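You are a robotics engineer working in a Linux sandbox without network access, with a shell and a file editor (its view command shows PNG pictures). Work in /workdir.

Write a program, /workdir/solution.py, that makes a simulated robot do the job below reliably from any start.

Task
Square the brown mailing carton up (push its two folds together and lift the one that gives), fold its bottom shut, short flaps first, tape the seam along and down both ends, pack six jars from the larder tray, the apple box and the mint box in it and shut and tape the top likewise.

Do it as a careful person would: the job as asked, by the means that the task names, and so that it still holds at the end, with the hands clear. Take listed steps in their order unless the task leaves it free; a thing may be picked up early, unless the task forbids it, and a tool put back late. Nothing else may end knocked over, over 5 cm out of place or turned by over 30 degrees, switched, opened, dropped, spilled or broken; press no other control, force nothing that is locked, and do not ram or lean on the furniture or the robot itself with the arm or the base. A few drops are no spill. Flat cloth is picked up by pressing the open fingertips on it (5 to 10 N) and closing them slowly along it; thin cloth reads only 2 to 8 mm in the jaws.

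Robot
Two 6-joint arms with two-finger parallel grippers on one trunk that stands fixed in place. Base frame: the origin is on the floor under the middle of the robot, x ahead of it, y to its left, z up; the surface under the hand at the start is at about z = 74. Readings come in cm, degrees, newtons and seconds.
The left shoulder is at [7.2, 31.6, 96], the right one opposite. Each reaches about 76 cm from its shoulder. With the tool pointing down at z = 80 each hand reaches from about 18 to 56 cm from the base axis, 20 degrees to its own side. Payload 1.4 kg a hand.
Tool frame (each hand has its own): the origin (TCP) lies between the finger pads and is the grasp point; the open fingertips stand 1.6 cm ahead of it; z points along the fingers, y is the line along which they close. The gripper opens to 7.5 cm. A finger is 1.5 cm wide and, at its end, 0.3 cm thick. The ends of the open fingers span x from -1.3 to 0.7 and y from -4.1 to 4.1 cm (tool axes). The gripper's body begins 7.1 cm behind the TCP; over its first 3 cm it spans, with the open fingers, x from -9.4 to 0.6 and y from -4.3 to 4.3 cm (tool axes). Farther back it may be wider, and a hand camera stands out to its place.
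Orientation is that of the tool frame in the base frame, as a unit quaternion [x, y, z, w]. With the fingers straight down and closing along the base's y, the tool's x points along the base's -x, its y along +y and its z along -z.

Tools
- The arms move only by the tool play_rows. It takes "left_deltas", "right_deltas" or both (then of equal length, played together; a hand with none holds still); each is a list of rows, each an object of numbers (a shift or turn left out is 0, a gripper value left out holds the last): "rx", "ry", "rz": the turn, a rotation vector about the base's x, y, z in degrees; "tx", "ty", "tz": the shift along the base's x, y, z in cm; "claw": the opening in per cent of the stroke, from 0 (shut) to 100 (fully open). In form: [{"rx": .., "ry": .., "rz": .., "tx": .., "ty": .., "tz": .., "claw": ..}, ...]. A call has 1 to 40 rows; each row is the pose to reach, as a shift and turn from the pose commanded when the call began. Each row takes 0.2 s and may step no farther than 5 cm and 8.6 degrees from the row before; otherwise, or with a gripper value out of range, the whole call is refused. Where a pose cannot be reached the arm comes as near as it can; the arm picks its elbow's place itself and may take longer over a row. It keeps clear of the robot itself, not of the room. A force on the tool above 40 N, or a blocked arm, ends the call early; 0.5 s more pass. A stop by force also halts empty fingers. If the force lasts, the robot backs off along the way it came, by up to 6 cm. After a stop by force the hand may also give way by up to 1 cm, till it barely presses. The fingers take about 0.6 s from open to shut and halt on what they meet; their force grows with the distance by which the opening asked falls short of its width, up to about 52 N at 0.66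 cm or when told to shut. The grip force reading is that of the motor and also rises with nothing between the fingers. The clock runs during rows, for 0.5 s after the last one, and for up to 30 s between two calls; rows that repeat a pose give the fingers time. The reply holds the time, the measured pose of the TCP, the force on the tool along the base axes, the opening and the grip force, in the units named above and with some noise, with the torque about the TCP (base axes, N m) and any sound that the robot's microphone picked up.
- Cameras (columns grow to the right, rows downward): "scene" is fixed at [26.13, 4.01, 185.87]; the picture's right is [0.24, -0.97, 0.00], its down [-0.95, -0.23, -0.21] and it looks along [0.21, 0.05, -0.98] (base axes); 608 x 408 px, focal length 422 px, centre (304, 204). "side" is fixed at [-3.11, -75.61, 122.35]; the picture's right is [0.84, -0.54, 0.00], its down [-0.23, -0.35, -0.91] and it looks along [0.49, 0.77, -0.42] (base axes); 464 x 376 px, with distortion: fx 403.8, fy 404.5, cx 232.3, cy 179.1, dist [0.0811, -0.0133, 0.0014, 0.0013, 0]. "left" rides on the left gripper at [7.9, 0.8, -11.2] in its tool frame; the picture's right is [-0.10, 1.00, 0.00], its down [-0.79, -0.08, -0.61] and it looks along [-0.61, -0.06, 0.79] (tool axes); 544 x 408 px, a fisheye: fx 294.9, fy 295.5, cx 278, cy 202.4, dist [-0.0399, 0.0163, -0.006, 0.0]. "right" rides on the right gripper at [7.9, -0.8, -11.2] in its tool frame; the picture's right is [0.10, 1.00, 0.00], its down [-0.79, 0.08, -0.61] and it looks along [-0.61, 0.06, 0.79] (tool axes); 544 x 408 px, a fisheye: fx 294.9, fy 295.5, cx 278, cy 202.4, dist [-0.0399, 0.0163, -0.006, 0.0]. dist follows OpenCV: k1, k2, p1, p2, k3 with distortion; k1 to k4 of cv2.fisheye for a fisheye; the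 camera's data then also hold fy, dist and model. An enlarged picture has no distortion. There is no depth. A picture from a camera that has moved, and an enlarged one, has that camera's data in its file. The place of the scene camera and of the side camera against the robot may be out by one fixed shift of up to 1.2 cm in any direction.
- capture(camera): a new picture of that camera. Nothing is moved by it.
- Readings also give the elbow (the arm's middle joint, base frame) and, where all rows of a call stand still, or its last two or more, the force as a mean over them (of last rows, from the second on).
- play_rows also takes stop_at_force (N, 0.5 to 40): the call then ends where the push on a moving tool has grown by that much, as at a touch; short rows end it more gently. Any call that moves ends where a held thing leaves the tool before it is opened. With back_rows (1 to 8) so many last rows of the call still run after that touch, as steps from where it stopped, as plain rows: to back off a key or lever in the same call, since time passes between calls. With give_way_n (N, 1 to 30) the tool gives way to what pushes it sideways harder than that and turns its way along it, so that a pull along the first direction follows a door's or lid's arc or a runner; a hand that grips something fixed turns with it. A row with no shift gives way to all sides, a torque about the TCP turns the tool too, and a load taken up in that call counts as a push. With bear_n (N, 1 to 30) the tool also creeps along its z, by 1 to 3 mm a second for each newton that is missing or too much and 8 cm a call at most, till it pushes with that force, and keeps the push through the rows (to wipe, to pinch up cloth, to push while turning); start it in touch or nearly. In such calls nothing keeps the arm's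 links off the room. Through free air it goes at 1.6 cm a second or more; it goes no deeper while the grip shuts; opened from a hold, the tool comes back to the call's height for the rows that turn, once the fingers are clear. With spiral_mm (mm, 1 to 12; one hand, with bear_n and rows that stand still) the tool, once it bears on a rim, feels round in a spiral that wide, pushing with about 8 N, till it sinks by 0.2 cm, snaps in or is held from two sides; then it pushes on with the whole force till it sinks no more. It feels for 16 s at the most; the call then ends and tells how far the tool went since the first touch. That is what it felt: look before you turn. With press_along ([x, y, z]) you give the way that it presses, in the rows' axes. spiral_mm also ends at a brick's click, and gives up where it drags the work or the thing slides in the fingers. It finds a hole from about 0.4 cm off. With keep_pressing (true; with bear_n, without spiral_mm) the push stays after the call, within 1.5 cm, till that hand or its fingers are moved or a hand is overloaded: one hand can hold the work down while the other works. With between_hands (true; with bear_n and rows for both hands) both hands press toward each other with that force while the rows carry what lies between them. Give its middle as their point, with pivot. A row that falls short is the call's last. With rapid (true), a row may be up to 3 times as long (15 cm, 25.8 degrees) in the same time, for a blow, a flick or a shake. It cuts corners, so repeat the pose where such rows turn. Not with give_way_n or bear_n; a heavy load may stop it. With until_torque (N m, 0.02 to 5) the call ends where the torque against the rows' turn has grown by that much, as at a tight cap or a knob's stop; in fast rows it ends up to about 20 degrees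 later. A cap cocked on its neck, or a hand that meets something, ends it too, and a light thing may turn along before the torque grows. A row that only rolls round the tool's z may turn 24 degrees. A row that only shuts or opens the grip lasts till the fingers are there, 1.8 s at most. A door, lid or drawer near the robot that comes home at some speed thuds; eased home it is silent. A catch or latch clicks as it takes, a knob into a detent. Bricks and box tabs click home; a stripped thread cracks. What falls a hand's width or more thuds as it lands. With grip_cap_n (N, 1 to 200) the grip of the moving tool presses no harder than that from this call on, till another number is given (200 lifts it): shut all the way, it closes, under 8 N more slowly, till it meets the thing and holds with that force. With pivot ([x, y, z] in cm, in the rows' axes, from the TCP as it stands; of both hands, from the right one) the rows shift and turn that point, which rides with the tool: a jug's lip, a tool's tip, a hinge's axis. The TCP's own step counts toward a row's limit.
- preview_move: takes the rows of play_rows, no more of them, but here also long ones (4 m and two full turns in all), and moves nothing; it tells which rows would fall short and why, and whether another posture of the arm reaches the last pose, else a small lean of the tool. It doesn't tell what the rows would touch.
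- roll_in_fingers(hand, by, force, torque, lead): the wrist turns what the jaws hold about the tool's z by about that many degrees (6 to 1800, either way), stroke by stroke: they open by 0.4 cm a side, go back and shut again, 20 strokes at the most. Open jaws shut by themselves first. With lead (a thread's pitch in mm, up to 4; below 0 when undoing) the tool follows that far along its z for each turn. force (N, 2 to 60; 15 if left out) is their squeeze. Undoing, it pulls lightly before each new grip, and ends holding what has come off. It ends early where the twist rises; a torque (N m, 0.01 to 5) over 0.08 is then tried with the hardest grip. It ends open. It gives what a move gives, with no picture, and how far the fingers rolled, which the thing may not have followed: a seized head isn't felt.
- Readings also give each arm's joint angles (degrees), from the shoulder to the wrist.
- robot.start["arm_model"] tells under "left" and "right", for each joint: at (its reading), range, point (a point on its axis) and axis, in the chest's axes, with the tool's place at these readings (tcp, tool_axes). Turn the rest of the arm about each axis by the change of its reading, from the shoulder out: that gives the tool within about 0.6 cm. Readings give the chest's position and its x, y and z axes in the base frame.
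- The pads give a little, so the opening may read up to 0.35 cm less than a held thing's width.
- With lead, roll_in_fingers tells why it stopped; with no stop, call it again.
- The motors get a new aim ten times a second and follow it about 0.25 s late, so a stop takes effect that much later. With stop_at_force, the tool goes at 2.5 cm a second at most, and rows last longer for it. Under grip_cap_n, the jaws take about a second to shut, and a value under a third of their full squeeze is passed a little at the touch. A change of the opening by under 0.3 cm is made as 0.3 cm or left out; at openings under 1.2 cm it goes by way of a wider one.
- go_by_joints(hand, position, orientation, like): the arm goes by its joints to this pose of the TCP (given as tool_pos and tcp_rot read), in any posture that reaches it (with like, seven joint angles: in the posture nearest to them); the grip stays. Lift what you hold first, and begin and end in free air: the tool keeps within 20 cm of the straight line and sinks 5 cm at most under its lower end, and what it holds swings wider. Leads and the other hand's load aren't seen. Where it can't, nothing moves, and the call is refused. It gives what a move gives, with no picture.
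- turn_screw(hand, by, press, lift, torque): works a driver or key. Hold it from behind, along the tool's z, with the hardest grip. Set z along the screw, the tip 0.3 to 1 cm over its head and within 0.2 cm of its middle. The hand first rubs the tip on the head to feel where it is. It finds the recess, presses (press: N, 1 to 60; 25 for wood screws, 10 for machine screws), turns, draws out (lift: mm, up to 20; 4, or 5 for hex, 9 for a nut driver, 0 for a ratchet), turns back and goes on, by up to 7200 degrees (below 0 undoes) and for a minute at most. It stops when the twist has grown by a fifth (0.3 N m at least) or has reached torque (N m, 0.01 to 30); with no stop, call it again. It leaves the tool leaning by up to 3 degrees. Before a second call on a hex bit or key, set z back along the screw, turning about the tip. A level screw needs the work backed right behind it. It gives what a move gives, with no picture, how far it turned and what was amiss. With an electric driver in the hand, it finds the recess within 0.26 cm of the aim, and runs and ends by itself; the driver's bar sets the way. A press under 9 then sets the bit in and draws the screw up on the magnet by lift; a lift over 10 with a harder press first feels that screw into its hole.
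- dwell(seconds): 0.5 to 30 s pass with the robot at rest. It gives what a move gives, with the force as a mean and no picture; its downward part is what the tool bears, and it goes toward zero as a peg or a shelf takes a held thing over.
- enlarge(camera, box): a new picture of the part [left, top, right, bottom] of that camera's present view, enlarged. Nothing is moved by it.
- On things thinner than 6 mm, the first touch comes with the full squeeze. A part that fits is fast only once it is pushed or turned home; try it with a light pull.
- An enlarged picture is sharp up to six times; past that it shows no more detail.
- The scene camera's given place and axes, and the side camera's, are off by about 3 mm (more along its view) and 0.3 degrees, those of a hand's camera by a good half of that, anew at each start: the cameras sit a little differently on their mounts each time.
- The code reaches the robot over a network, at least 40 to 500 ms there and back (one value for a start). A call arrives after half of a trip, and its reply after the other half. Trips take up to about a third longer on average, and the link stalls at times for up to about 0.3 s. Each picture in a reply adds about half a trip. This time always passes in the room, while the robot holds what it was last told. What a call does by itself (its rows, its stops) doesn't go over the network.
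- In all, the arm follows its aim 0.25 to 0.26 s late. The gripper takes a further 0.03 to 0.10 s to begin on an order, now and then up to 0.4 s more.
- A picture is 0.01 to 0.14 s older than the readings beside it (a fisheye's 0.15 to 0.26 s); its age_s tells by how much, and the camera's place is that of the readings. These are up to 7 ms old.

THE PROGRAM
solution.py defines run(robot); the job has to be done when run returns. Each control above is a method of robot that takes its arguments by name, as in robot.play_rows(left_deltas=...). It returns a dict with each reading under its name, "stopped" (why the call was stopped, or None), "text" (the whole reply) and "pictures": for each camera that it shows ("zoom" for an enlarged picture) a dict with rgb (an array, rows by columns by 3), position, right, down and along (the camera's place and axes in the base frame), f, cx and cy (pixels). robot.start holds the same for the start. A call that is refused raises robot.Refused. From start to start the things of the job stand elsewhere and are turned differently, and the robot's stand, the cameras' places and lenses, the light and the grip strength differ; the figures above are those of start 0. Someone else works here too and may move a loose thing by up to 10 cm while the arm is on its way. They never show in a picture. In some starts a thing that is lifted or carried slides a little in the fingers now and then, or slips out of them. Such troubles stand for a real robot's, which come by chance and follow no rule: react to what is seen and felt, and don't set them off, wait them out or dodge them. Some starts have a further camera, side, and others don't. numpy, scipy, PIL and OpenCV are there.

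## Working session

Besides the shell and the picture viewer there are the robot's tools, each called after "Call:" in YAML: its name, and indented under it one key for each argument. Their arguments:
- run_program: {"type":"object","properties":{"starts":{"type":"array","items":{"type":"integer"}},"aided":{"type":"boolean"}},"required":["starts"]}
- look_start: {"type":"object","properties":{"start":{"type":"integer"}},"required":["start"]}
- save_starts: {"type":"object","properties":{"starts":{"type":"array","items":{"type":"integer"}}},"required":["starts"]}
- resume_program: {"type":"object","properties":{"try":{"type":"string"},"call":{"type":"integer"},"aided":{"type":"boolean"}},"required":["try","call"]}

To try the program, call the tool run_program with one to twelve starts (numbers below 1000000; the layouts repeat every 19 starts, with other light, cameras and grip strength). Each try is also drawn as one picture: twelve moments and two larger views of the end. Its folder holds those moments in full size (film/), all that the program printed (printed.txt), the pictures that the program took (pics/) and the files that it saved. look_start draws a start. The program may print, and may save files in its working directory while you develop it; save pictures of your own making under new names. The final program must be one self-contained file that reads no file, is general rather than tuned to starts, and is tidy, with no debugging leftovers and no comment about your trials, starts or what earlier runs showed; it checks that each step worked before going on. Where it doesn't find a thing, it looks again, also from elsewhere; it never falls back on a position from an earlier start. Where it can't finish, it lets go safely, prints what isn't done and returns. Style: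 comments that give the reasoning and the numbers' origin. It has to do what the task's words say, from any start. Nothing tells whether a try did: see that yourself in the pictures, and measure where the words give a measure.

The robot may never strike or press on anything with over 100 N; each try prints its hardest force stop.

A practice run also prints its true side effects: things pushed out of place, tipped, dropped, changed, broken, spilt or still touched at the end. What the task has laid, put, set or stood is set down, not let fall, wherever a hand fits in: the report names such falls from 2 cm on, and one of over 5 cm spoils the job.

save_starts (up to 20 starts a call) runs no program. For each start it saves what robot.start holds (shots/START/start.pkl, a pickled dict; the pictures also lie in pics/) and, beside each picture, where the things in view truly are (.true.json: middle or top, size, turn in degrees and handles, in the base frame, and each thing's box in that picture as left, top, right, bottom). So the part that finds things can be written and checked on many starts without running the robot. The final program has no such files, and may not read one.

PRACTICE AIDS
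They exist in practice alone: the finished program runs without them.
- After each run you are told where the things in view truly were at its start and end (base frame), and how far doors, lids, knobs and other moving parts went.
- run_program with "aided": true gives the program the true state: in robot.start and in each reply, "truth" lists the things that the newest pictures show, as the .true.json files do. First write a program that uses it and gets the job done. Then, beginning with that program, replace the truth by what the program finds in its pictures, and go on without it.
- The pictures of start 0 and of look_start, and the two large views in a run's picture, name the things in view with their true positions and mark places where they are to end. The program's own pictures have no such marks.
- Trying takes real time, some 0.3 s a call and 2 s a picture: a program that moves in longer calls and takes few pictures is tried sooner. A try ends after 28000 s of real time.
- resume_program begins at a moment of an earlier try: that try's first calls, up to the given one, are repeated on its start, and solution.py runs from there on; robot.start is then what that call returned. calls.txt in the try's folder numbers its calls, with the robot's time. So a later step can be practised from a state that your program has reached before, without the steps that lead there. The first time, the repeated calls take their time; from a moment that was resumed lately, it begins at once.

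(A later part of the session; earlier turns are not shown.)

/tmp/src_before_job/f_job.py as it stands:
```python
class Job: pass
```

```bash
cd /workdir && cat src/e_world.py
```

```text
# ------------------------------------------------------- things and their holds

BOXES = {"apple box": "red", "mint box": "green"}
HOVER = 7.0       # the height over a grip from which a thing is looked at, and to which it is lifted


def tip_at(point, R, tip=TIP):
    """The tool pose with these axes that puts a point of the fingers at a place."""
    return Pose(point - R @ tip, R)


def claw_for(gap):
    return 100 * min(gap, STROKE) / STROKE


class Thing:
    """A loose thing: where it is, its shape as balls, its weight (N) and where that acts, and its width in the jaws."""

    def __init__(self, name, pose, balls, weight, middle, width):
        self.name, self.pose, self.balls, self.weight, self.middle, self.width = name, pose, balls, weight, middle, width
        self.squeeze = 12 if name in BOXES else 200      # light card is spoilt by a hard grip

    def jaws(self, grip):
        """Its width between the fingers in this grip."""
        return BOX[0] if self.name in BOXES and abs(grip.R[0, 1]) > 0.7 else self.width

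    def distance(self, balls):
        return Balls(placed(self.pose, self.balls)).distance(balls)


def ring(middle, radius, n, size):
    return np.array([[*(middle + radius * level(360 * k / n)), size] for k in range(n)])


JAR_BALLS = np.vstack([ring(vec(0, 0, z), JAR_RADIUS - 0.8, 8, 0.8) for z in (-0.8, -5.8)] + [chain((0, 0, -2.5), (0, 0, -4.1), JAR_RADIUS)])
BOX_BALLS = np.column_stack([brick(BOX * (-0.5, -0.5, -1) + 0.7, BOX * (0.5, 0.5, 0) - 0.7), np.full(27, 0.85)])
GUN_BALLS = np.vstack([ring(HUB + z * EZ, 4.0, 14, 1.35) for z in (-1.5, 1.3)] + [
    chain((-12, 0, 0), (0, 0, 0), 1.3), chain(ROLLER - 1.7 * EZ, ROLLER + 1.7 * EZ, ROLLER_RADIUS),
    chain((15.5, 0, -2), (15.5, 0, 2), 0.9), chain((16, -3, -2.2), (1, -2, -2.2), 0.7),
    chain((15.5, 0, -2.2), (9, 2, -2.2), 0.7), chain((-0.6, 0, -2.2), (-0.6, 3.4, -2.2), 0.7)])

# The carton's frame lies under its middle, z toward the flaps that are worked on, x toward the left arm.
# The flaps are named by the way they face; FIRST and SECOND are the long ones in the order of folding.
NEAR, FAR, FIRST, SECOND = range(4)
FACING = (EX, -EX, -EY, EY)
HALF_LONG, HALF_WIDE, HINGE_TO_EDGE = (LONG + CARD) / 2, (WIDE + CARD) / 2, 7.6
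# Height of the long flaps' hinges with the carton on its open flaps, and on its shut bottom; the short ones' lie 0.4 lower.
ON_FLAPS, ON_BOTTOM, FLOOR = 17.2, 10.3, 1.0


def flap_frame(flap, height, angle):
    """At the middle of a flap's hinge: x out of its outer face, z toward its free edge. Upright is 0 degrees, shut 90."""
    out, short = FACING[flap], flap in (NEAR, FAR)
    along = np.cross(EZ, out)
    hinge = out * (HALF_LONG if short else HALF_WIDE) + (height - 0.4 * short) * EZ
    return Pose(hinge, np.column_stack([out, along, EZ])).turned(along, -angle)


def on_flap(flap, height, angle, radius, shift=0.0):
    return flap_frame(flap, height, angle)(CARD / 2, 0, radius) + shift


class Carton:
    """The squared carton."""

    def __init__(self, pose, height, angles=(0, 0, 0, 0)):
        self.pose, self.height, self.angles = pose, height, list(angles)

    def panels(self):
        """The four walls and the four flaps, each as its frame (see flap_frame), half width and length."""
        halves = (HALF_WIDE, HALF_WIDE, HALF_LONG, HALF_LONG)
        walls = [(flap_frame(k, self.height, 180), halves[k], self.height - 0.4) for k in range(4)]
        flaps = [(flap_frame(k, self.height, a), (7.2, LONG / 2)[k >= FIRST], HINGE_TO_EDGE) for k, a in enumerate(self.angles)]
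        return [(self.pose @ frame, half, length) for frame, half, length in walls + flaps]

    def distance(self, balls):
        return min(Block(frame @ Pose((0, 0, length / 2)), (CARD, 2 * half, length)).distance(balls) for frame, half, length in self.panels())


def flat_block(flat):
    return Block(flat @ Pose((0, 0, 0.55)), (FLAT_WIDE, FLAT_LONG, 1.1))


# Squaring, in the flat carton's frame. The lower long wall stays on the bench; the short wall to its right swings up.
LEFT_STOP, RIGHT_LIFT = vec(-0.3, -0.3, 1.6), vec(-0.3, -STROKE / 2, 1.6)
SWING_Y = FLAT_LONG / 2 - LONG


def drag(side, rise=0.0):
    """Shut fingertips on top of the flat carton; leaning, they reach further."""
    return tip_at(vec(-2, 11 * hand_sign(side), 1.0 + rise), down(0, 20, -30 * hand_sign(side)))


def left_stop(apart=0.0, rise=0.0):
    """The shut left fingers stand on the bench at the left fold, leaning out so that the wall can rise past them."""
    return tip_at(vec(-2, FLAT_LONG / 2 + apart, 0.33 + rise), rot(EX, -30) @ down(), LEFT_STOP)


def right_lift(angle, apart=0.0, rise=0.0):
    """The outer right finger's inner face on the right fold, with the short wall raised to this angle."""
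    fold = vec(-2, SWING_Y, 0.23 + rise) + rot(EX, -angle) @ vec(0, -WIDE, 0) - apart * EY
    return tip_at(fold, rot(EX, 14 + angle / 6) @ down(), RIGHT_LIFT)


def right_straddle(angle, lean=12, drop=1.45):
    """The right hand astride the upper right corner: one finger beside the short wall, the other on top of the carton."""
    a = math.radians(angle)
    corner = vec(-2, SWING_Y - WIDE * math.cos(a), 0.7 + WIDE * math.sin(a))
    point = corner + vec(0, drop / math.tan(a) - CARD / math.sin(a), -drop)
    return tip_at(point, rot(EY, -22) @ rot(EX, lean) @ down(), RIGHT_LIFT)


def lying_pose(flat):
    """The squared carton as it lies where the flat one was, its bottom flaps toward the robot."""
    return flat @ Pose((FLAT_WIDE / 2, SWING_Y + LONG / 2, WIDE / 2 + CARD), np.column_stack([EY, -EZ, -EX]))


SLANTS = (42, 36, 48, 30, 54)


def flap_hold(slant, bend):
    """The left hand on the upper long flap. It comes in at a slant and bends the flap out, as a level wrist is out of reach."""
    hold = Pose((0.5, -HALF_WIDE, ON_FLAPS + 5.9), tool_axes(rot(EY, slant) @ -EZ, EX))
    return hold.turned(EX, bend, vec(0, -HALF_WIDE, ON_FLAPS))


def raising(lying, standing, slant):
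    """The left hand's way from the lying carton to the standing one, which keeps 2 cm above the bench."""
    middle, hull = vec(0, 0, FLAT_WIDE / 2), brick((-11, -7.85, 0), (11, 7.85, FLAT_WIDE))
    turn, path = heading(standing.R[:, 0]) - heading(lying.R[:, 0]), []
    for t in np.linspace(0, 1, 13):
        R = rot(EZ, t * turn) @ lying.R @ rot(EX, 90 * t)
        pose = tip_at((1 - t) * lying(middle) + t * standing(middle), R, middle)
        path.append(pose.shifted((TABLE + 2 * min(1, 8 * t) - pose(hull)[:, 2].min()) * EZ) @ flap_hold(slant, 18 - 8 * t))
    return path


# Folding, in the carton's frame. The empty carton weighs 1 N and a flap resists with 3 to 4 N, so every
# push on a flap has to point mostly downward, or the carton slides or tips.
TIP_EDGE = vec(0.3, 0, 1.6)
FORK_X = {FIRST: 8.2, SECOND: 6.5}


def short_fold(flap, height, angle):
    """The nearly level backs of the shut right fingers on a short flap's edge; late in the fold, their tips on its face."""
    R = rot(EX, -14 if flap == FAR else -8) @ down(heading(-FACING[flap]), -30)
    up_the_back = np.interp(angle, [0, 45, 65, 75], [3, 2.4, 2, 0])
    point = on_flap(flap, height, angle, np.interp(angle, [65, 75], [HINGE_TO_EDGE, 5.6]), -0.5 * EY)
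    return tip_at(point, R, vec(-0.5, 0, 1.6) + up_the_back * vec(-0.69, 0, -0.72))


def bar(height, rise):
    """The right hand laid on its back: fingertips and heel, 11 cm apart, hold both short flaps down."""
    return tip_at(vec(5.8, 2.8, height - 0.22 + rise), rot(EX, -2 * max(rise - 2, 0)) @ down(180, -35), vec(-0.5, 0, 1.6))


def fork(flap, height, angle, wider=0.0):
    """The left hand astride a long flap, and its opening. The outer pad bears on the edge, where it does not slip,
    and the inner fingertip keeps it there; then the hand stands up and opens, so that both tips end on the lid."""
    out = FACING[flap]
    axis = np.cross(out, EZ)
    if flap == FIRST:
        gap = np.interp(angle, [0, 10, 20, 30, 40, 52, 62, 72, 82, 90], [3.1, 2.25, 1.65, 1.2, 0.8, 0.8, 1.7, 2.6, 3.1, 3.3])
    else:
        gap = np.interp(angle, [0, 20, 40, 52, 62, 72, 90], [3.6, 2.6, 2.0, 2.0, 3.4, 4.8, 4.8])
    roll = np.interp(angle, [0, 52, 62, 72, 82, 90], [50, 50, 44, 22, 8, 0])
    R = rot(axis, roll) @ down(180, 58)
    depth = np.interp(angle, [0, 40, 60, 80], [1.8, 1.6, 1.6, 1.9])
    point = on_flap(flap, height, angle, HINGE_TO_EDGE, FORK_X[flap] * EX) - depth * rot(axis, max(angle, roll)) @ EZ
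    return tip_at(point, R, vec(0.5, np.sign(out @ R[:, 1]) * (gap + wider) / 2, 1.6)), gap + wider


def pin(height):
    """The shut right fingers on the first long flap."""
    return tip_at(on_flap(FIRST, height, 90, 5.8, -2 * EX), down(-90, 18), TIP_EDGE)


def corner_hold(height):
    """The left fingers on the lid's near corner, leaning away from the gun."""
    return tip_at(vec(9, -5.8, height + 0.25), rot(level(230), -50) @ down(185), TIP_EDGE)


# The gun can be reached where it lies only with the camera toward the handle's end, and can tape only with it over the roll.
CARRY_GRIPS = [Pose((-3.4, 0, z), down(0, lean)) for z in (-0.7, 0.2) for lean in (25, 12, 38, 50)]
TAPE_GRIP = Pose((-1.6, 0, -0.7), down(180))


def gun_at(height, x, z, pitch, y=0.0):
    """The gun in the carton's frame, by its roller's place over the lid; at no pitch it hangs straight down."""
    R = rot(EY, pitch) @ np.column_stack([-EZ, -EX, EY])
    return tip_at(vec(x, y, height + 0.25 + z), R, ROLLER)


PINCH_Y = 1.7     # how far beside the middle of the end walls the carton is pinched to turn it over


def pinch(side, point, facing, roll=0.0):
    """A shut hand's tips on an end wall. The right hand comes from the side, since it cannot reach round the far end."""
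    R = down(facing + 180, 57) @ rot(EZ, 85 - roll) if side == "left" else down(facing - 43, 65) @ rot(EZ, 35)
    return tip_at(point, R, vec(0, 0, 1.6))


# Places in the carton (x, y, the hand's heading, its lean toward the camera): six jars, then the boxes. They come from a
# search that keeps the hand off the flaps and leaves 0.8 cm between each new thing and those packed before it.
SLOTS = ((8.0, 4.5, 225, 11), (3.3, -4.7, 122, 9), (8.2, -1.6, 184, 5), (2.8, 1.9, 235, -12), (-1.9, -2.1, 117, -15),
         (-2.6, 4.7, 247, -1), (-7.9, -2.9, 360, 12), (-7.6, 2.8, 308, 5))


def top_grip(yaw, lean):
    """The pads on the upper 1.8 cm of a jar or box."""
    return tip_at(vec(0, 0, -0.7), down(yaw, -lean), vec(-0.3, 0, 0.5))


def slot_pose(slot, tall):
    return Pose((*slot[:2], FLOOR + tall), rot(EZ, slot[2]))
```

```bash
cd /workdir && sed -n 1,360p src/f_job.py
```

```text
# ------------------------------------------------------------------ planning

def best(candidates, margins, enough=2.0):
    """The first candidate with enough margin everywhere, or else the one whose least margin is greatest; and that margin."""
    found, most = None, -np.inf
    for candidate in candidates:
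        least = np.inf
        for margin in margins(candidate):
            least = min(least, margin)
            if least <= most:
                break
        else:
            found, most = candidate, least
            if most >= enough:
                break
    return found, most


def places(xs, ys, yaws, near):
    """Poses on a grid at the height of a given one, the nearest to it first."""
    poses = [(x, y, yaw) for x in xs for y in ys for yaw in yaws]
    poses.sort(key=lambda p: math.hypot(p[0] - near.p[0], p[1] - near.p[1], wrap(p[2] - heading(near.R[:, 0])) / 4))
    return (place(*p, near.p[2]) for p in poses)


class Work:
    """The room that a stage of the job takes, in the carton's frame: holds (side, pose, claw), loose shapes, and the
    points that need the bench under them."""

    def __init__(self, holds, shapes, feet):
        self.holds, self.shapes, self.feet = holds, shapes, feet

    def at(self, frame):
        return Work([(s, frame @ p, c) for s, p, c in self.holds], [placed(frame, b) for b in self.shapes], frame(self.feet))


def squaring_work():
    holds = [("left", left_stop(1.2), 0), ("right", right_lift(2, 1.2), 100), ("right", right_lift(50), 100)]
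    holds += [("right", right_straddle(a), 100) for a in (92, 132)] + [(s, drag(s), 0) for s in SIDES]
    wall = lattice((-FLAT_WIDE / 2, -WIDE, 0), (FLAT_WIDE / 2, 0, 0))
    shapes = [lattice((-FLAT_WIDE / 2, -FLAT_LONG / 2, 0.5), (FLAT_WIDE / 2, FLAT_LONG / 2, 0.5)),
              placed(Pose((0, FLAT_LONG / 2, 0), rot(EX, -135)), wall)]
    return Work(holds, shapes, brick((-6, -FLAT_LONG / 2, 0), (6, FLAT_LONG / 2, 0)))


def raising_work(lying, standing, slant):
    path = raising(lying, standing, slant)
    poses = [path[0].shifted(-5 * path[0].R[:, 2]), *path[::2], standing @ flap_hold(slant, 0)]
    return Work([("left", p, 60) for p in poses], [], [])


def sealing_work(height):
    guns = [gun_at(height, *p) for p in ((-16, -5, -10), (-10, 1.7, 0), (8, 1.2, 25), (12.55, -5, 50), (12.55, -5, 26))]
    holds = [("right", short_fold(f, height, a), 0) for f in (NEAR, FAR) for a in (0, 45, 105)]
    holds += [("left", fork(f, height, a)[0], 60) for f in (FIRST, SECOND) for a in (0, 52, 90)]
    holds += [("right", bar(height, 0), 0), ("right", bar(height, 6), 0), ("right", pin(height), 0), ("left", corner_hold(height), 0)]
    holds += [("right", g @ TAPE_GRIP, 30) for g in guns]
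    if height == ON_BOTTOM:
        for k, slot in enumerate(SLOTS):
            hold = slot_pose(slot, JAR_HEIGHT if k < 6 else BOX[2]) @ top_grip(0, slot[3])
            holds += [("left" if k < 6 else "right", hold.shifted(rise * EZ), 75) for rise in (0, 6)]
    body = lattice((-11.4, -7.9, 0), (11.4, 7.9, height + FLAP), 2.5)
    return Work(holds, [body] + [placed(g, GUN_BALLS) for g in guns], brick((-7, -3.5, 0), (7, 3.5, 0)) * (1.25 if height == ON_FLAPS else 1))


def pinch_holds(frame, y):
    facing = heading(frame.R[:, 0])
    return [(s, pinch(s, frame(13 * hand_sign(s), y, z), facing, roll), 0) for s in SIDES for z, roll in ((8.6, 0), (8.6, 80), (14, 80))]


# ------------------------------------------------------------------- the job

PARK = {s: Pose((14, 56 * hand_sign(s), 98), down(60 * hand_sign(s))) for s in SIDES}
READY = {s: Pose((27, 42 * hand_sign(s), 100), down(20 * hand_sign(s), 15)) for s in SIDES}


class Bench:
    """What stands on the bench, and the handling of single things."""

    def __init__(self, robot):
        self.rig = Rig(robot)
        self.things = self.rig.obstacles
        self.in_hand = {}

    def map(self):
        bench = map_bench(self.rig)
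        middle = bench.seen & (np.abs(bench.points[..., 1]) < 45) & (np.abs(bench.points[..., 0] - 55) < 20)
        bench.wood = self.rig.wood["scene"] = wood_tint(bench.rgb[middle])
        return bench

    def survey(self):
        rig = self.rig
        rig.move(**PARK, step=4.5, turn=8.2)
        bench = self.map()
        inside = np.abs(find_flat_carton(bench)[0].inv()(bench.points))
        calibrate(rig, bench, bench.seen & ((inside[..., 0] > FLAT_WIDE / 2 + 3) | (inside[..., 1] > FLAT_LONG / 2 + 3)))
        self.corner = vec(*find_bench_edges(bench))
        # The instruction card stands at the back of the bench, 52 cm or more behind its edge.
        self.things["card"] = Block(Pose((self.corner[0] + 57, 0, TABLE)), (10, 200, 70))
        for _ in range(3):
            rig.move(**PARK, step=4.5, turn=8.2)
            missing = self.take_stock(self.map())
            if not missing:
                return
        raise Failed("cannot find " + ", ".join(missing))

    def support(self, points):
        """How far these points are inside the bench's front edge and right end."""
        return np.min(np.atleast_2d(points)[:, :2] - self.corner)

    def take_stock(self, bench):
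        """Finds the things of the job on a map of the bench; tells which are missing."""
        def on_bench(poses):
            return [p for p in poses if self.support(p.p) > 0 and p.p[0] < self.corner[0] + 50 and p.p[1] < self.corner[1] + 112]

        middle = self.corner + (25, 56)
        self.flat, _ = find_flat_carton(bench)
        self.things["carton"] = flat_block(self.flat)
        gun, jars = find_gun(bench, middle, 56), on_bench(find_jars(bench, middle, 56))[:6]
        if gun is None or len(jars) < 6:
            return ["the tape gun"] * (gun is None) + ["six jars"] * (len(jars) < 6)
        self.things["gun"] = Thing("gun", gun, GUN_BALLS, 3.7, vec(4, 1.5, 0), 2.2)
        for k, pose in enumerate(jars):
            self.things["jar %d" % k] = Thing("jar %d" % k, pose, JAR_BALLS, 1.5, vec(0, 0, -3.3), 2 * JAR_RADIUS)
        low, high = (f([p.p for p in jars], axis=0) for f in (np.min, np.max))
        self.things["tray"] = Block(Pose((*(low + high)[:2] / 2, TABLE + 0.7)), (*(high - low)[:2] + 10, 1.4))
        for name, colour in BOXES.items():
            found = on_bench(find_boxes(bench, colour, middle, 56, gun=gun))
            if not found:
                return ["the " + name]
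            self.things[name] = Thing(name, found[0], BOX_BALLS, 0.5, vec(0, 0, -3.6), BOX[1])
        return []

    def margins(self, work, ignore=()):
        """One by one: the support, the room to the joint limits (4 degrees count as 1 cm), and the distance to other things."""
        arms = self.rig.arms
        if len(work.feet):
            yield self.support(work.feet)
        for side, pose, _ in work.holds:
            yield arms[side].room(pose) / 4
        others = [thing for name, thing in self.things.items() if name not in ignore]
        for balls in itertools.chain(work.shapes, (arms[s].shape(p, c) for s, p, c in work.holds)):
            yield min(thing.distance(balls) for thing in others)

    def search(self, thing, view, half):
        """Where a view shows a thing of this kind within half cm of its last place, not counting its known fellows."""
        middle = thing.pose.p
        if thing.name == "gun":
            found = [p for p in [find_gun(view, thing.pose(HUB), half)] if p]
        elif thing.name in BOXES:
            gun = self.things.get("gun")
            found = find_boxes(view, BOXES[thing.name], middle, half, gun=gun and gun.pose)
            found = [p.turned(EZ, 180) if p.gap(thing.pose)[1] > 90 else p for p in found]
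        else:
            fellows = [t.pose for name, t in self.things.items() if name.startswith("jar") and t is not thing]
            found = find_jars(view, middle, half, middle[2] - JAR_HEIGHT - TABLE)
            found = [Pose(p.p, thing.pose.R) for p in found if all(p.gap(f)[0] > 3 for f in fellows)]
        return min(found, key=lambda p: p.gap(thing.pose)[0], default=None)

    def refind(self, thing, side=None):
        """Looks where a thing is now: from the hand over it, else from above with the hands out of the way."""
        rig = self.rig
        found = self.search(thing, rig.look(side), 6) if side else None
        for attempt in range(3):
            if found is None:
                if side or attempt:
                    for s in SIDES:
                        if not rig.arms[s].push.any():
                            rig.travel(s, (PARK if attempt else READY)[s])
                found = self.search(thing, rig.close_up(thing.pose.p, 22 + 8 * attempt), 16 + 8 * attempt)
        if found is None:
            raise Failed("cannot find the " + thing.name)
        moved, thing.pose = thing.pose.gap(found), found
        return moved[0] + moved[1] / 8

    def reach(self, side, thing, grip, pose=None, ignore=()):
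        """The margins for taking a thing by a grip, or for setting it down so at another place."""
        hold = (pose or thing.pose) @ grip
        holds = [(side, hold.shifted(rise * EZ), claw_for(thing.jaws(grip) + 2.5)) for rise in (0, HOVER)]
        return self.margins(Work(holds, [], []), (thing.name, "tray", "bench", *ignore))

    def take(self, side, thing, grips):
        """Lifts a thing by the first grip that is handy, and tells which that was; None if there is none."""
        rig, arm, misses = self.rig, self.rig.arms[side], 0
        for _ in range(8):
            grip, margin = best(grips, lambda g: self.reach(side, thing, g), 1.0)
            if margin < 0.4:
                return None
            width = thing.jaws(grip)
            claw = claw_for(width + 3)
            rig.travel(side, (thing.pose @ grip).shifted(HOVER * EZ), claw)
            if self.refind(thing, side) > 1.2:
                continue
            hold = thing.pose @ grip
            rig.move(**{side: [hold.shifted(3.5 * EZ)]}, step=2)
            if not rig.move(**{side: hold}, step=1, hold=1, stop_at_force=18):
                rig.move(**{side: hold}, claw=0, hold=2, grip_cap_n=thing.squeeze)
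                if abs(arm.gap - width) < 0.6:
                    arm.carry(placed(grip.inv(), thing.balls), grip.inv()(thing.middle), thing.weight)
                    rig.move(**{side: hold.shifted(HOVER * EZ)}, step=2)
                    if abs(arm.gap - width) < 0.6:
                        self.in_hand[side] = self.things.pop(thing.name), grip
                        return grip
                    arm.carry()
            rig.move(**{side: arm.aim}, claw=claw, hold=1, grip_cap_n=200)
            rig.move(**{side: hold.shifted(HOVER * EZ)}, step=2)
            misses += 1
            if misses == 3:
                break
        raise Failed("cannot get hold of the " + thing.name)

    def let_go(self, side, pose, opening=2.0):
        """Stands the held thing down from just over its place, opens the fingers and lifts them off."""
        rig, arm = self.rig, self.rig.arms[side]
        thing, grip = self.in_hand[side]
        hold = pose @ grip
        rig.move(**{side: hold.shifted(0.8 * EZ)}, step=1.5, stop_at_force=15)
        arm.carry()
        # Heights are known to 0.35 cm; the arm yields by that much at about 6 N.
        rig.move(**{side: hold.shifted(-0.3 * EZ)}, step=0.5, hold=1)
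        rig.move(**{side: arm.aim}, claw=claw_for(thing.jaws(grip) + opening), hold=2, grip_cap_n=200)
        thing.pose = pose
        self.things[thing.name] = self.in_hand.pop(side)[0]
        rig.move(**{side: hold.shifted(HOVER * EZ)}, step=2)

    def put(self, side, pose):
        self.rig.travel(side, (pose @ self.in_hand[side][1]).shifted(HOVER * EZ))
        self.let_go(side, pose)


class Job(Bench):
    def plan(self):
        """Chooses where the carton is squared, taped and packed, and where the gun waits meanwhile."""
        gun, carton = self.things["gun"], ("carton", "bench")
        squaring, bottom, top = squaring_work(), sealing_work(ON_FLAPS), sealing_work(ON_BOTTOM)

        def sealing_place(work, height, near):
            def margins(frame):
                if height == ON_BOTTOM:     # the packed carton has to leave the gun's own place free
                    yield gun.distance(placed(frame, work.shapes[0]))
                yield from self.margins(work.at(frame), carton + ("gun",))
                yield from self.margins(Work(pinch_holds(frame, PINCH_Y if height == ON_FLAPS else -PINCH_Y), [], []), carton + ("gun",))
                holder = Balls(self.rig.left.shape(frame @ corner_hold(height), 0))
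                for stop in ((4, 1.2, 12), (8, 1.2, 25), (10, 1.2, 36), (12.55, -5, 50)):
                    tool = frame @ gun_at(height, *stop)
                    yield 1 + holder.distance(np.vstack([placed(tool, GUN_BALLS), self.rig.right.shape(tool @ TAPE_GRIP, 30)]))
            return best(places(np.arange(34, 49), np.arange(-14, 9), range(110, 135, 4), near), margins)

        self.standing, a = sealing_place(bottom, ON_FLAPS, place(42, -7, 126))
        self.upright, b = sealing_place(top, ON_BOTTOM, place(39, -2, 126))

        def raisable(flat):
            lying = lying_pose(flat)
            return best(SLANTS, lambda slant: self.margins(raising_work(lying, self.standing, slant), carton + ("gun",)))

        def margins(flat):
            yield from self.margins(squaring.at(flat), carton + ("gun",))
            yield raisable(flat)[1]

        flats = places(np.arange(40, 53, 1.5), np.arange(-24, 9, 1.5), range(-15, 16, 5), self.flat)
        self.lane, c = best(flats, margins)
        taken = [squaring.at(self.lane), bottom.at(self.standing), top.at(self.upright),
                 Work(pinch_holds(self.standing, PINCH_Y) + pinch_holds(self.upright, -PINCH_Y), [], []),
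                 Work([], [placed(self.flat, squaring.shapes[0])], [])]
        balls = np.vstack([b for w in taken for b in w.shapes[:2] + [self.rig.arms[s].shape(p, k) for s, p, k in w.holds]])
        self.taken = Balls(balls[balls[:, 2] - balls[:, 3] < TABLE + 9])
        self.note("margins", a, b, c)
        if min(a, b, c) < 0:
            raise Failed("there is no room on the bench to work in")

    def gun_park(self, grip):
        """A place where the gun is out of the way and can be taken both by this grip and by the one for taping."""
        gun = self.in_hand["right"][0]

        def margins(pose):
            yield self.support(pose(np.array([HUB, ROLLER, (-1, 0, 0)]))) - 1
            for g in (TAPE_GRIP, grip):
                yield from self.reach("right", gun, g, pose)
            yield from self.margins(Work([], [placed(pose, GUN_BALLS)], []), ("bench",))
            yield self.taken.distance(placed(pose, GUN_BALLS))

        return best(places(np.arange(16, 55, 2), np.arange(-66, -10, 2), range(-180, 180, 10), place(35, -46, 60, TABLE + GUN_Z)), margins)

    def clear_gun(self):
        gun = self.things["gun"]
        grip = self.take("right", gun, CARRY_GRIPS)
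        if grip is None:
            raise Failed("the tape gun is out of reach")
        self.gun_home, self.carry_grip = gun.pose, grip
        self.parking, margin = self.gun_park(grip)
        self.note("gun park", margin)
        self.put("right", self.parking)

    def return_gun(self):
        gun = self.things["gun"]
        if self.take("right", gun, [self.carry_grip]) is None:
            raise Failed("the tape gun is out of reach")
        self.put("right", self.gun_home)
        self.rig.travel("right", READY["right"])
        if self.refind(gun) > 3:
            raise Failed("the tape gun is not back in its place")

    # ---- squaring

    def hover_flat(self, poses, claws):
        """Brings the hands to poses in the flat carton's frame, following it if it is moved meanwhile."""
        for _ in range(4):
            for side in SIDES:
                self.rig.travel(side, self.flat @ poses[side], claws[side])
            before = self.flat
            self.see_flat()
            if before.gap(self.flat)[0] < 1.5 and before.gap(self.flat)[1] < 5:
                return
        raise Failed("the flat carton does not lie still")

    def slide(self):
        """Drags the flat carton under the fingertips to where there is room at both folds."""
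        rig = self.rig
        for arm in rig.arms.values():
            arm.contact = TIP
        for _ in range(4):
            distance, angle = self.flat.gap(self.lane)
            if distance < 1.3 and angle < 3.5:
                return
            self.hover_flat({s: drag(s, 3) for s in SIDES}, dict(left=0, right=0))
            rig.move(**{s: self.flat @ drag(s, 0.8) for s in SIDES}, step=1)
            rise = rig.feel({s: self.flat @ drag(s) for s in SIDES})
            start, goal = ({s: frame @ drag(s, rise.get(s, -0.5)) for s in SIDES} for frame in (self.flat, self.lane))
            # Pressed with 3 N, the carton and the joints' friction take some 4 N a hand to move.
            pull = {s: 4 * unit(goal[s].p - start[s].p) * min(1, start[s].gap(goal[s])[0] / 2) - 3 * EZ for s in SIDES}
            rig.move(**start, push=-3 * EZ, rows=2)
            rig.move(**goal, push=pull, step=1.2, turn=3)
            rig.move(**goal, push=-3 * EZ)
            rig.move(**{s: p.shifted(4 * EZ) for s, p in goal.items()}, push=0)
            self.flat = self.lane
            self.see_flat()
        if self.flat.gap(self.lane)[0] > 3:
            raise Failed("the flat carton cannot be slid clear")

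    def square(self):
        """Pushes the folds together and lifts the right one, whose short wall lies underneath and so can swing up."""
        rig, left, right = self.rig, self.rig.left, self.rig.right
        left.contact, right.contact = LEFT_STOP, RIGHT_LIFT
        rise = dict(left=0, right=0)

        def hands(angle, apart=0.0, up=0.0):
            return dict(left=self.flat @ left_stop(apart, rise["left"] + up), right=self.flat @ right_lift(angle, apart, rise["right"] + up))

        def press(angle, force, **how):
            poses = hands(angle)
            way = unit(poses["left"](LEFT_STOP) - poses["right"](RIGHT_LIFT))
            rig.move(**poses, push=dict(left=-force * way, right=force * way), rows=3, **how)
            return np.linalg.norm(left.at(LEFT_STOP) - right.at(RIGHT_LIFT))

        for force in (13, 18, 24):
            self.slide()
            left.contact, right.contact = LEFT_STOP, RIGHT_LIFT
            self.hover_flat(dict(left=left_stop(1.2, 3.5), right=right_lift(2, 1.2, 3.5)), dict(left=0, right=100))
```

```bash
cd /workdir && sed -n 360,704p src/f_job.py
```

```text
            self.hover_flat(dict(left=left_stop(1.2, 3.5), right=right_lift(2, 1.2, 3.5)), dict(left=0, right=100))
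            rig.move(**hands(2, 1.2, 0.6), step=1.5)
            touch = hands(2, 1.2)
            found = rig.feel(dict(left=touch["left"], right=touch["right"].shifted(-0.75 * EZ)))
            rise.update(found)
            rig.move(**hands(2, 1.2), push=0)
            rig.move(**hands(2), step=0.4)
            span = press(2, 6, step=0.5, hold=1)
            press(10, 6, step=0.5)
            press(10, force, step=0.5, hold=1)
            press(16, force - 2, step=0.8)
            # At 28 degrees the folds are 1.1 cm nearer to each other; a carton that only tilts keeps its length.
            shrunk = span - press(28, force - 5, step=0.8)
            self.note("shrunk", rise, span, shrunk)
            if shrunk > 0.6:
                break
            press(2, 3, step=0.8)
            rig.move(**hands(2, 1.2), push=0)
            rig.move(**hands(2, 1.2, 3.5))
            rise.update(left=0, right=0)
            self.see_flat()
        else:
            raise Failed("the carton's folds do not give")
        for angle, force in ((38, 6), (50, 4), (70, 3), (90, 2)):
            press(angle, force, step=0.8)
        self.see_tube(90)

        # The creases spring back by some 43 degrees, so the walls are folded that far past square and held a while.
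        def astride(angle, **how):
            return self.flat @ right_straddle(angle, **how).shifted(rise["right"] * EZ)

        axes = self.flat.R
        rig.move(right=[astride(90, lean=29, drop=1.0), astride(92)], step=0.8, turn=4)
        rig.move(right=astride(92), push=axes @ vec(0, 2, -7), rows=3)
        rig.move(left=left.aim.shifted(axes @ vec(0, 3, 3)), push=0)
        rig.travel("left", READY["left"])
        rig.move(right=[astride(a) for a in np.arange(96, 133, 4)], push=axes @ vec(0, 1, -6), step=1)
        rig.call("dwell", seconds=8)
        rig.move(right=[astride(115)] + [astride(a).shifted(axes @ vec(0, -1, 1)) for a in (100, 85)], push=0, step=0.8)
        rig.move(right=right.aim.shifted(axes @ vec(-3, -4, 4)))
        self.things["carton"] = Carton(lying_pose(self.flat), ON_FLAPS)
        rig.travel("right", READY["right"])
        if abs(self.see_tube(92) - 90) > 12:
            raise Failed("the carton does not stay square")

    def stand(self):
        """Takes the lying carton by a flap and stands it on its top flaps, bottom up."""
        rig, arm = self.rig, self.rig.left
        arm.contact = TIP
        for _ in range(4):
            lying = self.things["carton"].pose
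            slant, _ = best(SLANTS, lambda s: self.margins(raising_work(lying, self.standing, s), ("carton", "bench")))
            grip = lying @ flap_hold(slant, 18)
            rig.travel("left", grip.shifted(-5 * grip.R[:, 2]), 100)
            self.see_tube(90)
            if lying.gap(self.things["carton"].pose)[0] > 1.5:
                continue
            lying = self.things["carton"].pose
            grip = lying @ flap_hold(slant, 18)
            rig.move(left=grip, step=1.5)
            rig.move(left=grip, claw=0, hold=4, grip_cap_n=20)
            if 0.1 < arm.gap < 1:
                break
            rig.move(left=grip, claw=100, hold=2)
            rig.move(left=grip.shifted(-5 * grip.R[:, 2]))
        else:
            raise Failed("cannot get hold of the carton's flap")
        rig.move(left=raising(lying, self.standing, slant), step=1.5, turn=5)
        end = self.standing @ flap_hold(slant, 0)
        rig.move(left=end, step=0.5, turn=3)
        rig.move(left=end, claw=50, hold=2, grip_cap_n=200)
        rig.move(left=end.shifted(-5 * end.R[:, 2]))
        self.things["carton"] = Carton(self.standing, ON_FLAPS)
        rig.travel("left", READY["left"])
        self.see_carton()

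    # ---- folding

    @property
    def carton(self):
        return self.things["carton"]

    def hover(self, side, pose, claw):
        """Brings a hand to a pose in the carton's frame, following the carton if it has shifted."""
        for _ in range(4):
            before = self.carton.pose
            self.rig.travel(side, before @ pose, claw)
            self.see_carton()
            if before.gap(self.carton.pose)[0] < 1.5 and before.gap(self.carton.pose)[1] < 6:
                return
        raise Failed("the carton does not stand still")

    def fold_short(self, flap):
        """Folds a short flap past level, after which it rests at about 60 degrees."""
        rig, height, out = self.rig, self.carton.height, FACING[flap]
        rig.right.contact = vec(-2, 0, 0)
        for _ in range(3):
            begin = max(self.carton.angles[flap], 0)
            if begin > 45:
                return
            self.hover("right", short_fold(flap, height, begin).shifted(2.5 * EZ), 0)
            frame = self.carton.pose
            rig.move(right=frame @ short_fold(flap, height, begin).shifted(0.6 * EZ))
            rows = [(frame @ short_fold(flap, height, a), 0,
                     -frame.R @ (np.interp(a, [0, 30, 90], [1.5, 3.2, 4]) * EZ + np.interp(a, [0, 30, 90], [0.5, 0.9, 0]) * out))
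                    for a in np.linspace(begin, 105, 19)]
            rig.play(dict(right=rows + rows[-1:] * 8), slides=True)
            back = [short_fold(flap, height, a) for a in (85, 65)] + [short_fold(flap, height, 60).shifted(4.5 * EZ)]
            rig.move(right=[frame @ p for p in back], push=0, step=1.5)
            self.carton.angles[flap] = 60
            self.see_carton()
        if self.carton.angles[flap] <= 45:
            raise Failed("a short flap does not fold")

    def fork_rows(self, flap, angles):
        """The left hand's rows for a long flap. The jaws only follow changes of 0.3 cm or more."""
        rows, gap = [], STROKE * self.rig.left.claw / 100
        for angle in angles:
            pose, wanted = fork(flap, self.carton.height, angle)
            rows.append((self.carton.pose @ pose, claw_for(gap), -np.interp(angle, [10, 25, 50, 65], [6, 5.1, 5.1, 6]) * EZ))
            gap = wanted if abs(wanted - gap) > 0.33 else gap
        return rows + [(rows[-1][0], claw_for(gap), rows[-1][2])] * 2

    def start_long(self, flap):
        """Sets the left hand astride a long flap and folds it a little over half way."""
        rig, arm, height = self.rig, self.rig.left, self.carton.height
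        wide, opening = fork(flap, height, 0, 4.5 - fork(flap, height, 0)[1])
        self.hover("left", wide.shifted(5.6 * EZ), claw_for(opening))
        rig.move(left=self.carton.pose @ wide.shifted(0.7 * EZ), step=1.2)
        pose, opening = fork(flap, height, 0)
        outer = np.sign(FACING[flap] @ pose.R[:, 1])
        arm.contact = vec(0.5, 1.5 * outer, 0)
        rig.move(left=self.carton.pose @ pose, claw=claw_for(opening), push=-4 * EZ, rows=3, hold=1)
        arm.contact = vec(0.5, outer, 0.5)
        rig.play(dict(left=self.fork_rows(flap, np.linspace(0, 52, 12))), slides=True)
        self.carton.angles[flap] = 52

    def fold(self):
        """Shuts the four flaps, the short ones first, and leaves the left hand holding the long ones down."""
        rig, left, right, height = self.rig, self.rig.left, self.rig.right, self.carton.height
        for flap in (FAR, NEAR):
            self.fold_short(flap)

        # A long flap jams on a short one that is not level, so the right hand bars both till the first lies over them.
        right.contact = vec(-5, 0, -1.55)
        rig.move(right=self.carton.pose @ bar(height, 5.5), claw=0)
        rig.move(right=self.carton.pose @ bar(height, -0.5), push=-5 * EZ, step=0.8)
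        self.carton.angles[:2] = 95, 95
        self.start_long(FIRST)
        self.see_carton()
        if self.carton.angles[FIRST] < 35:
            raise Failed("the first long flap does not fold")
        rises = (-0.5, -0.5, 0.5, 3, 5.5, 6, 6, 6, 6, 6, 6)
        rig.play(dict(left=self.fork_rows(FIRST, (52, 55, 57, 58, 62, 68, 75, 82, 90)),
                      right=[(self.carton.pose @ bar(height, r), 0, -5 * EZ * (r < 0)) for r in rises]), slides=True)
        self.carton.angles[:3] = 90, 90, 90
        right.contact = TIP_EDGE
        rig.move(right=self.carton.pose @ Pose((-3, 0, height + 8), down(-90, 24)))
        self.see_carton()
        if self.carton.angles[FIRST] < 70:
            raise Failed("the first long flap does not shut")

        # Pinning that flap with 14 N also holds the carton against the push on the second.
        rig.move(right=self.carton.pose @ pin(height).shifted(1.5 * EZ), step=2)
        rig.move(right=self.carton.pose @ pin(height), push=-14 * EZ, step=0.5)
        rig.move(left=left.aim.shifted(self.carton.pose.R @ vec(1, 0, 2.5)), push=0, step=1)
        rig.move(left=left.aim.shifted(self.carton.pose.R @ vec(9, 0, 4)))
        self.start_long(SECOND)
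        self.see_carton()
        rig.play(dict(left=self.fork_rows(SECOND, np.linspace(52, 90, 9))), slides=True)
        left.contact = TIP_EDGE
        rig.move(left=left.aim, push=-20 * EZ, rows=3)
        rig.move(right=self.carton.pose @ pin(height).shifted(4 * EZ), push=0, step=1.2)
        self.carton.angles[SECOND] = 90
        right.contact = TIP

    # ---- taping

    def tape(self):
        """Draws the gun up the far end, along the seam and down the near end, and cuts the tape by tilting it back."""
        rig, left, right = self.rig, self.rig.left, self.rig.right
        if self.take("right", self.things["gun"], [TAPE_GRIP]) is None:
            raise Failed("the tape gun is out of reach")
        self.see_carton()
        if min(self.carton.angles) < 80:
            raise Failed("the flaps are not shut")
        height, stop, fix = self.carton.height, (-19, -2, -15, 0, 0), np.zeros(3)
        self.hover("right", gun_at(height, *stop[:3]) @ TAPE_GRIP, 0)
        frame, right.contact, rig.heard = self.carton.pose, TAPE_GRIP.inv()(ROLLER), ""

        def go(*stops, step=0.8):
            """Each stop: the roller's x and height over the lid, the gun's pitch, and the push along x and z."""
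            nonlocal stop
            rows = []
            for goal in stops:
                change = np.abs(np.subtract(goal, stop))
                n = math.ceil(max(math.hypot(*change[:2]) / step, change[2] / 4, change[3:].max() / 2, 0.1))
                for x, z, pitch, along, up in np.linspace(stop, goal, n + 1)[1:]:
                    rows.append((frame @ gun_at(height, x, z, pitch).shifted(fix) @ TAPE_GRIP, 0, frame.R @ vec(along, 0, up)))
                stop = goal
            rig.play(dict(right=rows + rows[-1:]))
            self.note("roller", frame.inv()(right.at(right.contact)) - (height + 0.25) * EZ)

        def settle(keep):
            """Friction leaves the roller, 18 cm from the fingers, up to a centimetre off: aim that much further."""
            for _ in range(3):
                miss = gun_at(height, *stop[:3])(ROLLER) - frame.inv()(right.at(right.contact))
                if np.abs(miss).max() < 0.45:
                    break
                fix[:] += 0.8 * miss
                go(stop)
            fix[:] *= keep

        # The tape takes from 3 N on. The roller is lifted round the corners, where a push would make it jump.
        end = HALF_LONG + CARD / 2 + ROLLER_RADIUS
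        go((-end - 1, -5, -10, 0, 0), step=1.5)
        settle(EY)
        go((-end, -5, -10, 6, 0))
        go((-end, -4.2, -9, 6, 0.7), (-end, -0.9, -3, 6, 0.7))
        go((-12.7, -0.7, -3, 0.5, 0), (-12.7, 1, -1, 0.5, 0), (-11.8, 1.7, 0, 0, 0), (-10.2, 1.7, 0, 0, 0))
        settle(EX + EY)
        go((-10.2, 1.2, 0, 0, -6.5))
        fix[0] = 0
        go((-3, 1.2, 5, 0.5, -6.5))

        # The tape now holds the flaps; the left hand makes way and holds the carton by its corner.
        corner = frame @ corner_hold(height)
        rig.move(left=left.aim.shifted(2.5 * EZ), push=0, step=1)
        rig.move(left=corner.shifted(2 * EZ), claw=0)
        rig.move(left=corner, step=0.7)
        rig.move(left=corner, push=-16 * EZ, rows=3)
        go((4, 1.2, 12, 0.5, -6.5), (8, 1.2, 25, 0.5, -6.5), (10.1, 1.2, 36, 0.3, -6.5))
        go((10.3, 1.5, 38, 0, 0), (12.2, 1.5, 44, 0, 0), (13.1, 0.6, 48, 0, 0), (13.1, -1, 50, 0, 0))
        settle(EY + EZ)
        go((end, -1, 50, -6, 0))
        fix[2] = 0
        go((end, -5.1, 50, -6, -0.5))
        laid, rig.heard = "rip" in rig.heard, ""
        for pitch in (42, 34, 26):
            if "snap" not in rig.heard:
                go((end, -5.1, pitch, -5, 0))
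        cut = "snap" in rig.heard
        go((13.2, -5.1, stop[2], 0, 0), (16, -5, 30, 0, 0))
        rig.move(left=left.aim.shifted(2.5 * EZ), push=0, step=1)
        rig.travel("left", READY["left"])
        go((16, 3, 30, 0, 0), (-6, 6, 0, 0, 0), step=2)
        right.contact = left.contact = TIP
        self.put("right", self.parking)
        self.see_carton()
        if not (laid and cut) or min(self.carton.angles) < 80:
            raise Failed("the tape does not hold the flaps")

    # ---- turning over

    def turn_over(self):
        """A fingertip on each end wall, below the carton's weight and to one side: lifted, it swings over by itself."""
        rig = self.rig
        for arm in rig.arms.values():
            arm.contact = vec(0, 0, 1.6)

        def hands(frame, y, z, apart=0.0, roll=0.0):
            return {s: pinch(s, frame((11.35 + apart) * hand_sign(s), y, z), heading(frame.R[:, 0]), roll) for s in SIDES}

        def squeeze(frame):
            return {s: -7 * hand_sign(s) * frame.R[:, 0] for s in SIDES}

        def drawn_back(poses):
            return {s: p.shifted(3 * EZ - 6 * p.R[:, 2]) for s, p in poses.items()}

        for side, pose in drawn_back(hands(self.carton.pose, PINCH_Y, 9, 1.5)).items():
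            self.hover(side, self.carton.pose.inv() @ pose, 0)
        frame, goal = self.carton.pose, self.upright
        rig.move(**hands(frame, PINCH_Y, 9, 1.5))
        rig.move(**hands(frame, PINCH_Y, 9), step=0.6)
        rig.move(**hands(frame, PINCH_Y, 9), push=squeeze(frame), rows=4, hold=1)
        rig.move(**hands(frame, PINCH_Y, 14), step=1)
        rig.move(**hands(frame, PINCH_Y, 14, roll=80), turn=8.2, hold=3)
        rig.move(**hands(goal, -PINCH_Y, 14, roll=80), push=squeeze(goal), step=1.2, turn=3, hold=2)
        rig.move(**hands(goal, -PINCH_Y, 8.6, roll=80), step=0.8)
        rig.move(**hands(goal, -PINCH_Y, 8.6, 0.3, 80), push=0, rows=3)
        rig.move(**hands(goal, -PINCH_Y, 9, 3, 80))
        rig.move(**drawn_back(hands(goal, -PINCH_Y, 9, 3, 80)))
        self.things["carton"] = Carton(goal, ON_BOTTOM)
        for side in SIDES:
            rig.arms[side].contact = TIP
            rig.travel(side, READY[side])
        self.see_carton()

    # ---- packing

    def bring_nearer(self, side, thing, final):
        """A far thing can only be reached with the hand leaning: it is set down nearer, where the final grips reach it."""
        round_ = thing.name not in BOXES
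        grips = [top_grip(yaw, -lean) for lean in range(0, 71, 10) for yaw in range(0, 360, 15 if round_ else 90)]
        grip = self.take(side, thing, grips)
        if grip is None:
            raise Failed("the %s is out of reach" % thing.name)

        def margins(pose):
            tray = self.things["tray"]
            on_tray = np.min(tray.half[:2] - np.abs(tray.pose.inv()(pose.p)[:2])) - 2.5
            yield on_tray if round_ else self.support(pose.p) - 4
            yield from self.reach(side, thing, grip, pose)
            yield from self.margins(Work([], [placed(pose, thing.balls)], []), ("bench", "tray") if round_ else ("bench",))
            yield best(final, lambda g: self.reach(side, thing, g, pose))[1]

        x, y, _ = thing.pose.p
        pose, margin = best(places(np.arange(24, x, 2), np.arange(y - 24, y + 25, 2), range(0, 360, 30), thing.pose), margins, 1.5)
        self.note("nearer", pose.p, margin)
        self.put(side, pose)

    def pack_one(self, side, choice, slot):
        rig, jar = self.rig, choice[0].name not in BOXES
        grips = [top_grip(yaw, slot[3]) for yaw in (sorted(range(-180, 180, 15), key=abs) if jar else (0, 180))]
        for _ in range(3):
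            choice = sorted(choice, key=lambda t: t.pose.p[0])
            thing, margin = best(choice, lambda t: [best(grips, lambda g: self.reach(side, t, g), 1.0)[1]], 0.8)
            grip = self.take(side, thing, grips) if margin > 0.4 else None
            if grip:
                break
            self.bring_nearer(side, choice[0], grips)
        else:
            raise Failed("the %s is out of reach" % thing.name)
        tall = JAR_HEIGHT if jar else BOX[2]
        hold = slot_pose(slot, tall) @ top_grip(0, slot[3])
        self.see_carton()
        frame = self.carton.pose
        # The way in: half way to the middle and 1.5 cm over the flaps' edges, tilted if the arm needs it; then over its place.
        over = frame @ hold.shifted(vec(-slot[0] / 2, -slot[1] / 2, ON_BOTTOM + HINGE_TO_EDGE + 1.5 - FLOOR))
        entry = eased(side, over, over(0, 0, tall))
        rig.travel(side, entry)
        above = frame @ hold.shifted(7.8 * EZ)
        above = eased(side, above, above(0, 0, tall), 3)
        rig.move(**{side: above}, step=2, turn=5, hold=1)
        self.let_go(side, frame @ hold @ grip.inv(), 0.5)
        rig.move(**{side: entry}, step=2.5)
        del self.things[thing.name]
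        self.note("packed", thing.name, frame.inv()(thing.pose.p))

    def pack(self):
        for slot in SLOTS[:6]:
            self.pack_one("left", [t for name, t in self.things.items() if name.startswith("jar")], slot)
        self.rig.travel("left", READY["left"])
        for name, slot in zip(BOXES, SLOTS[6:]):
            self.pack_one("right", [self.things[name]], slot)
```

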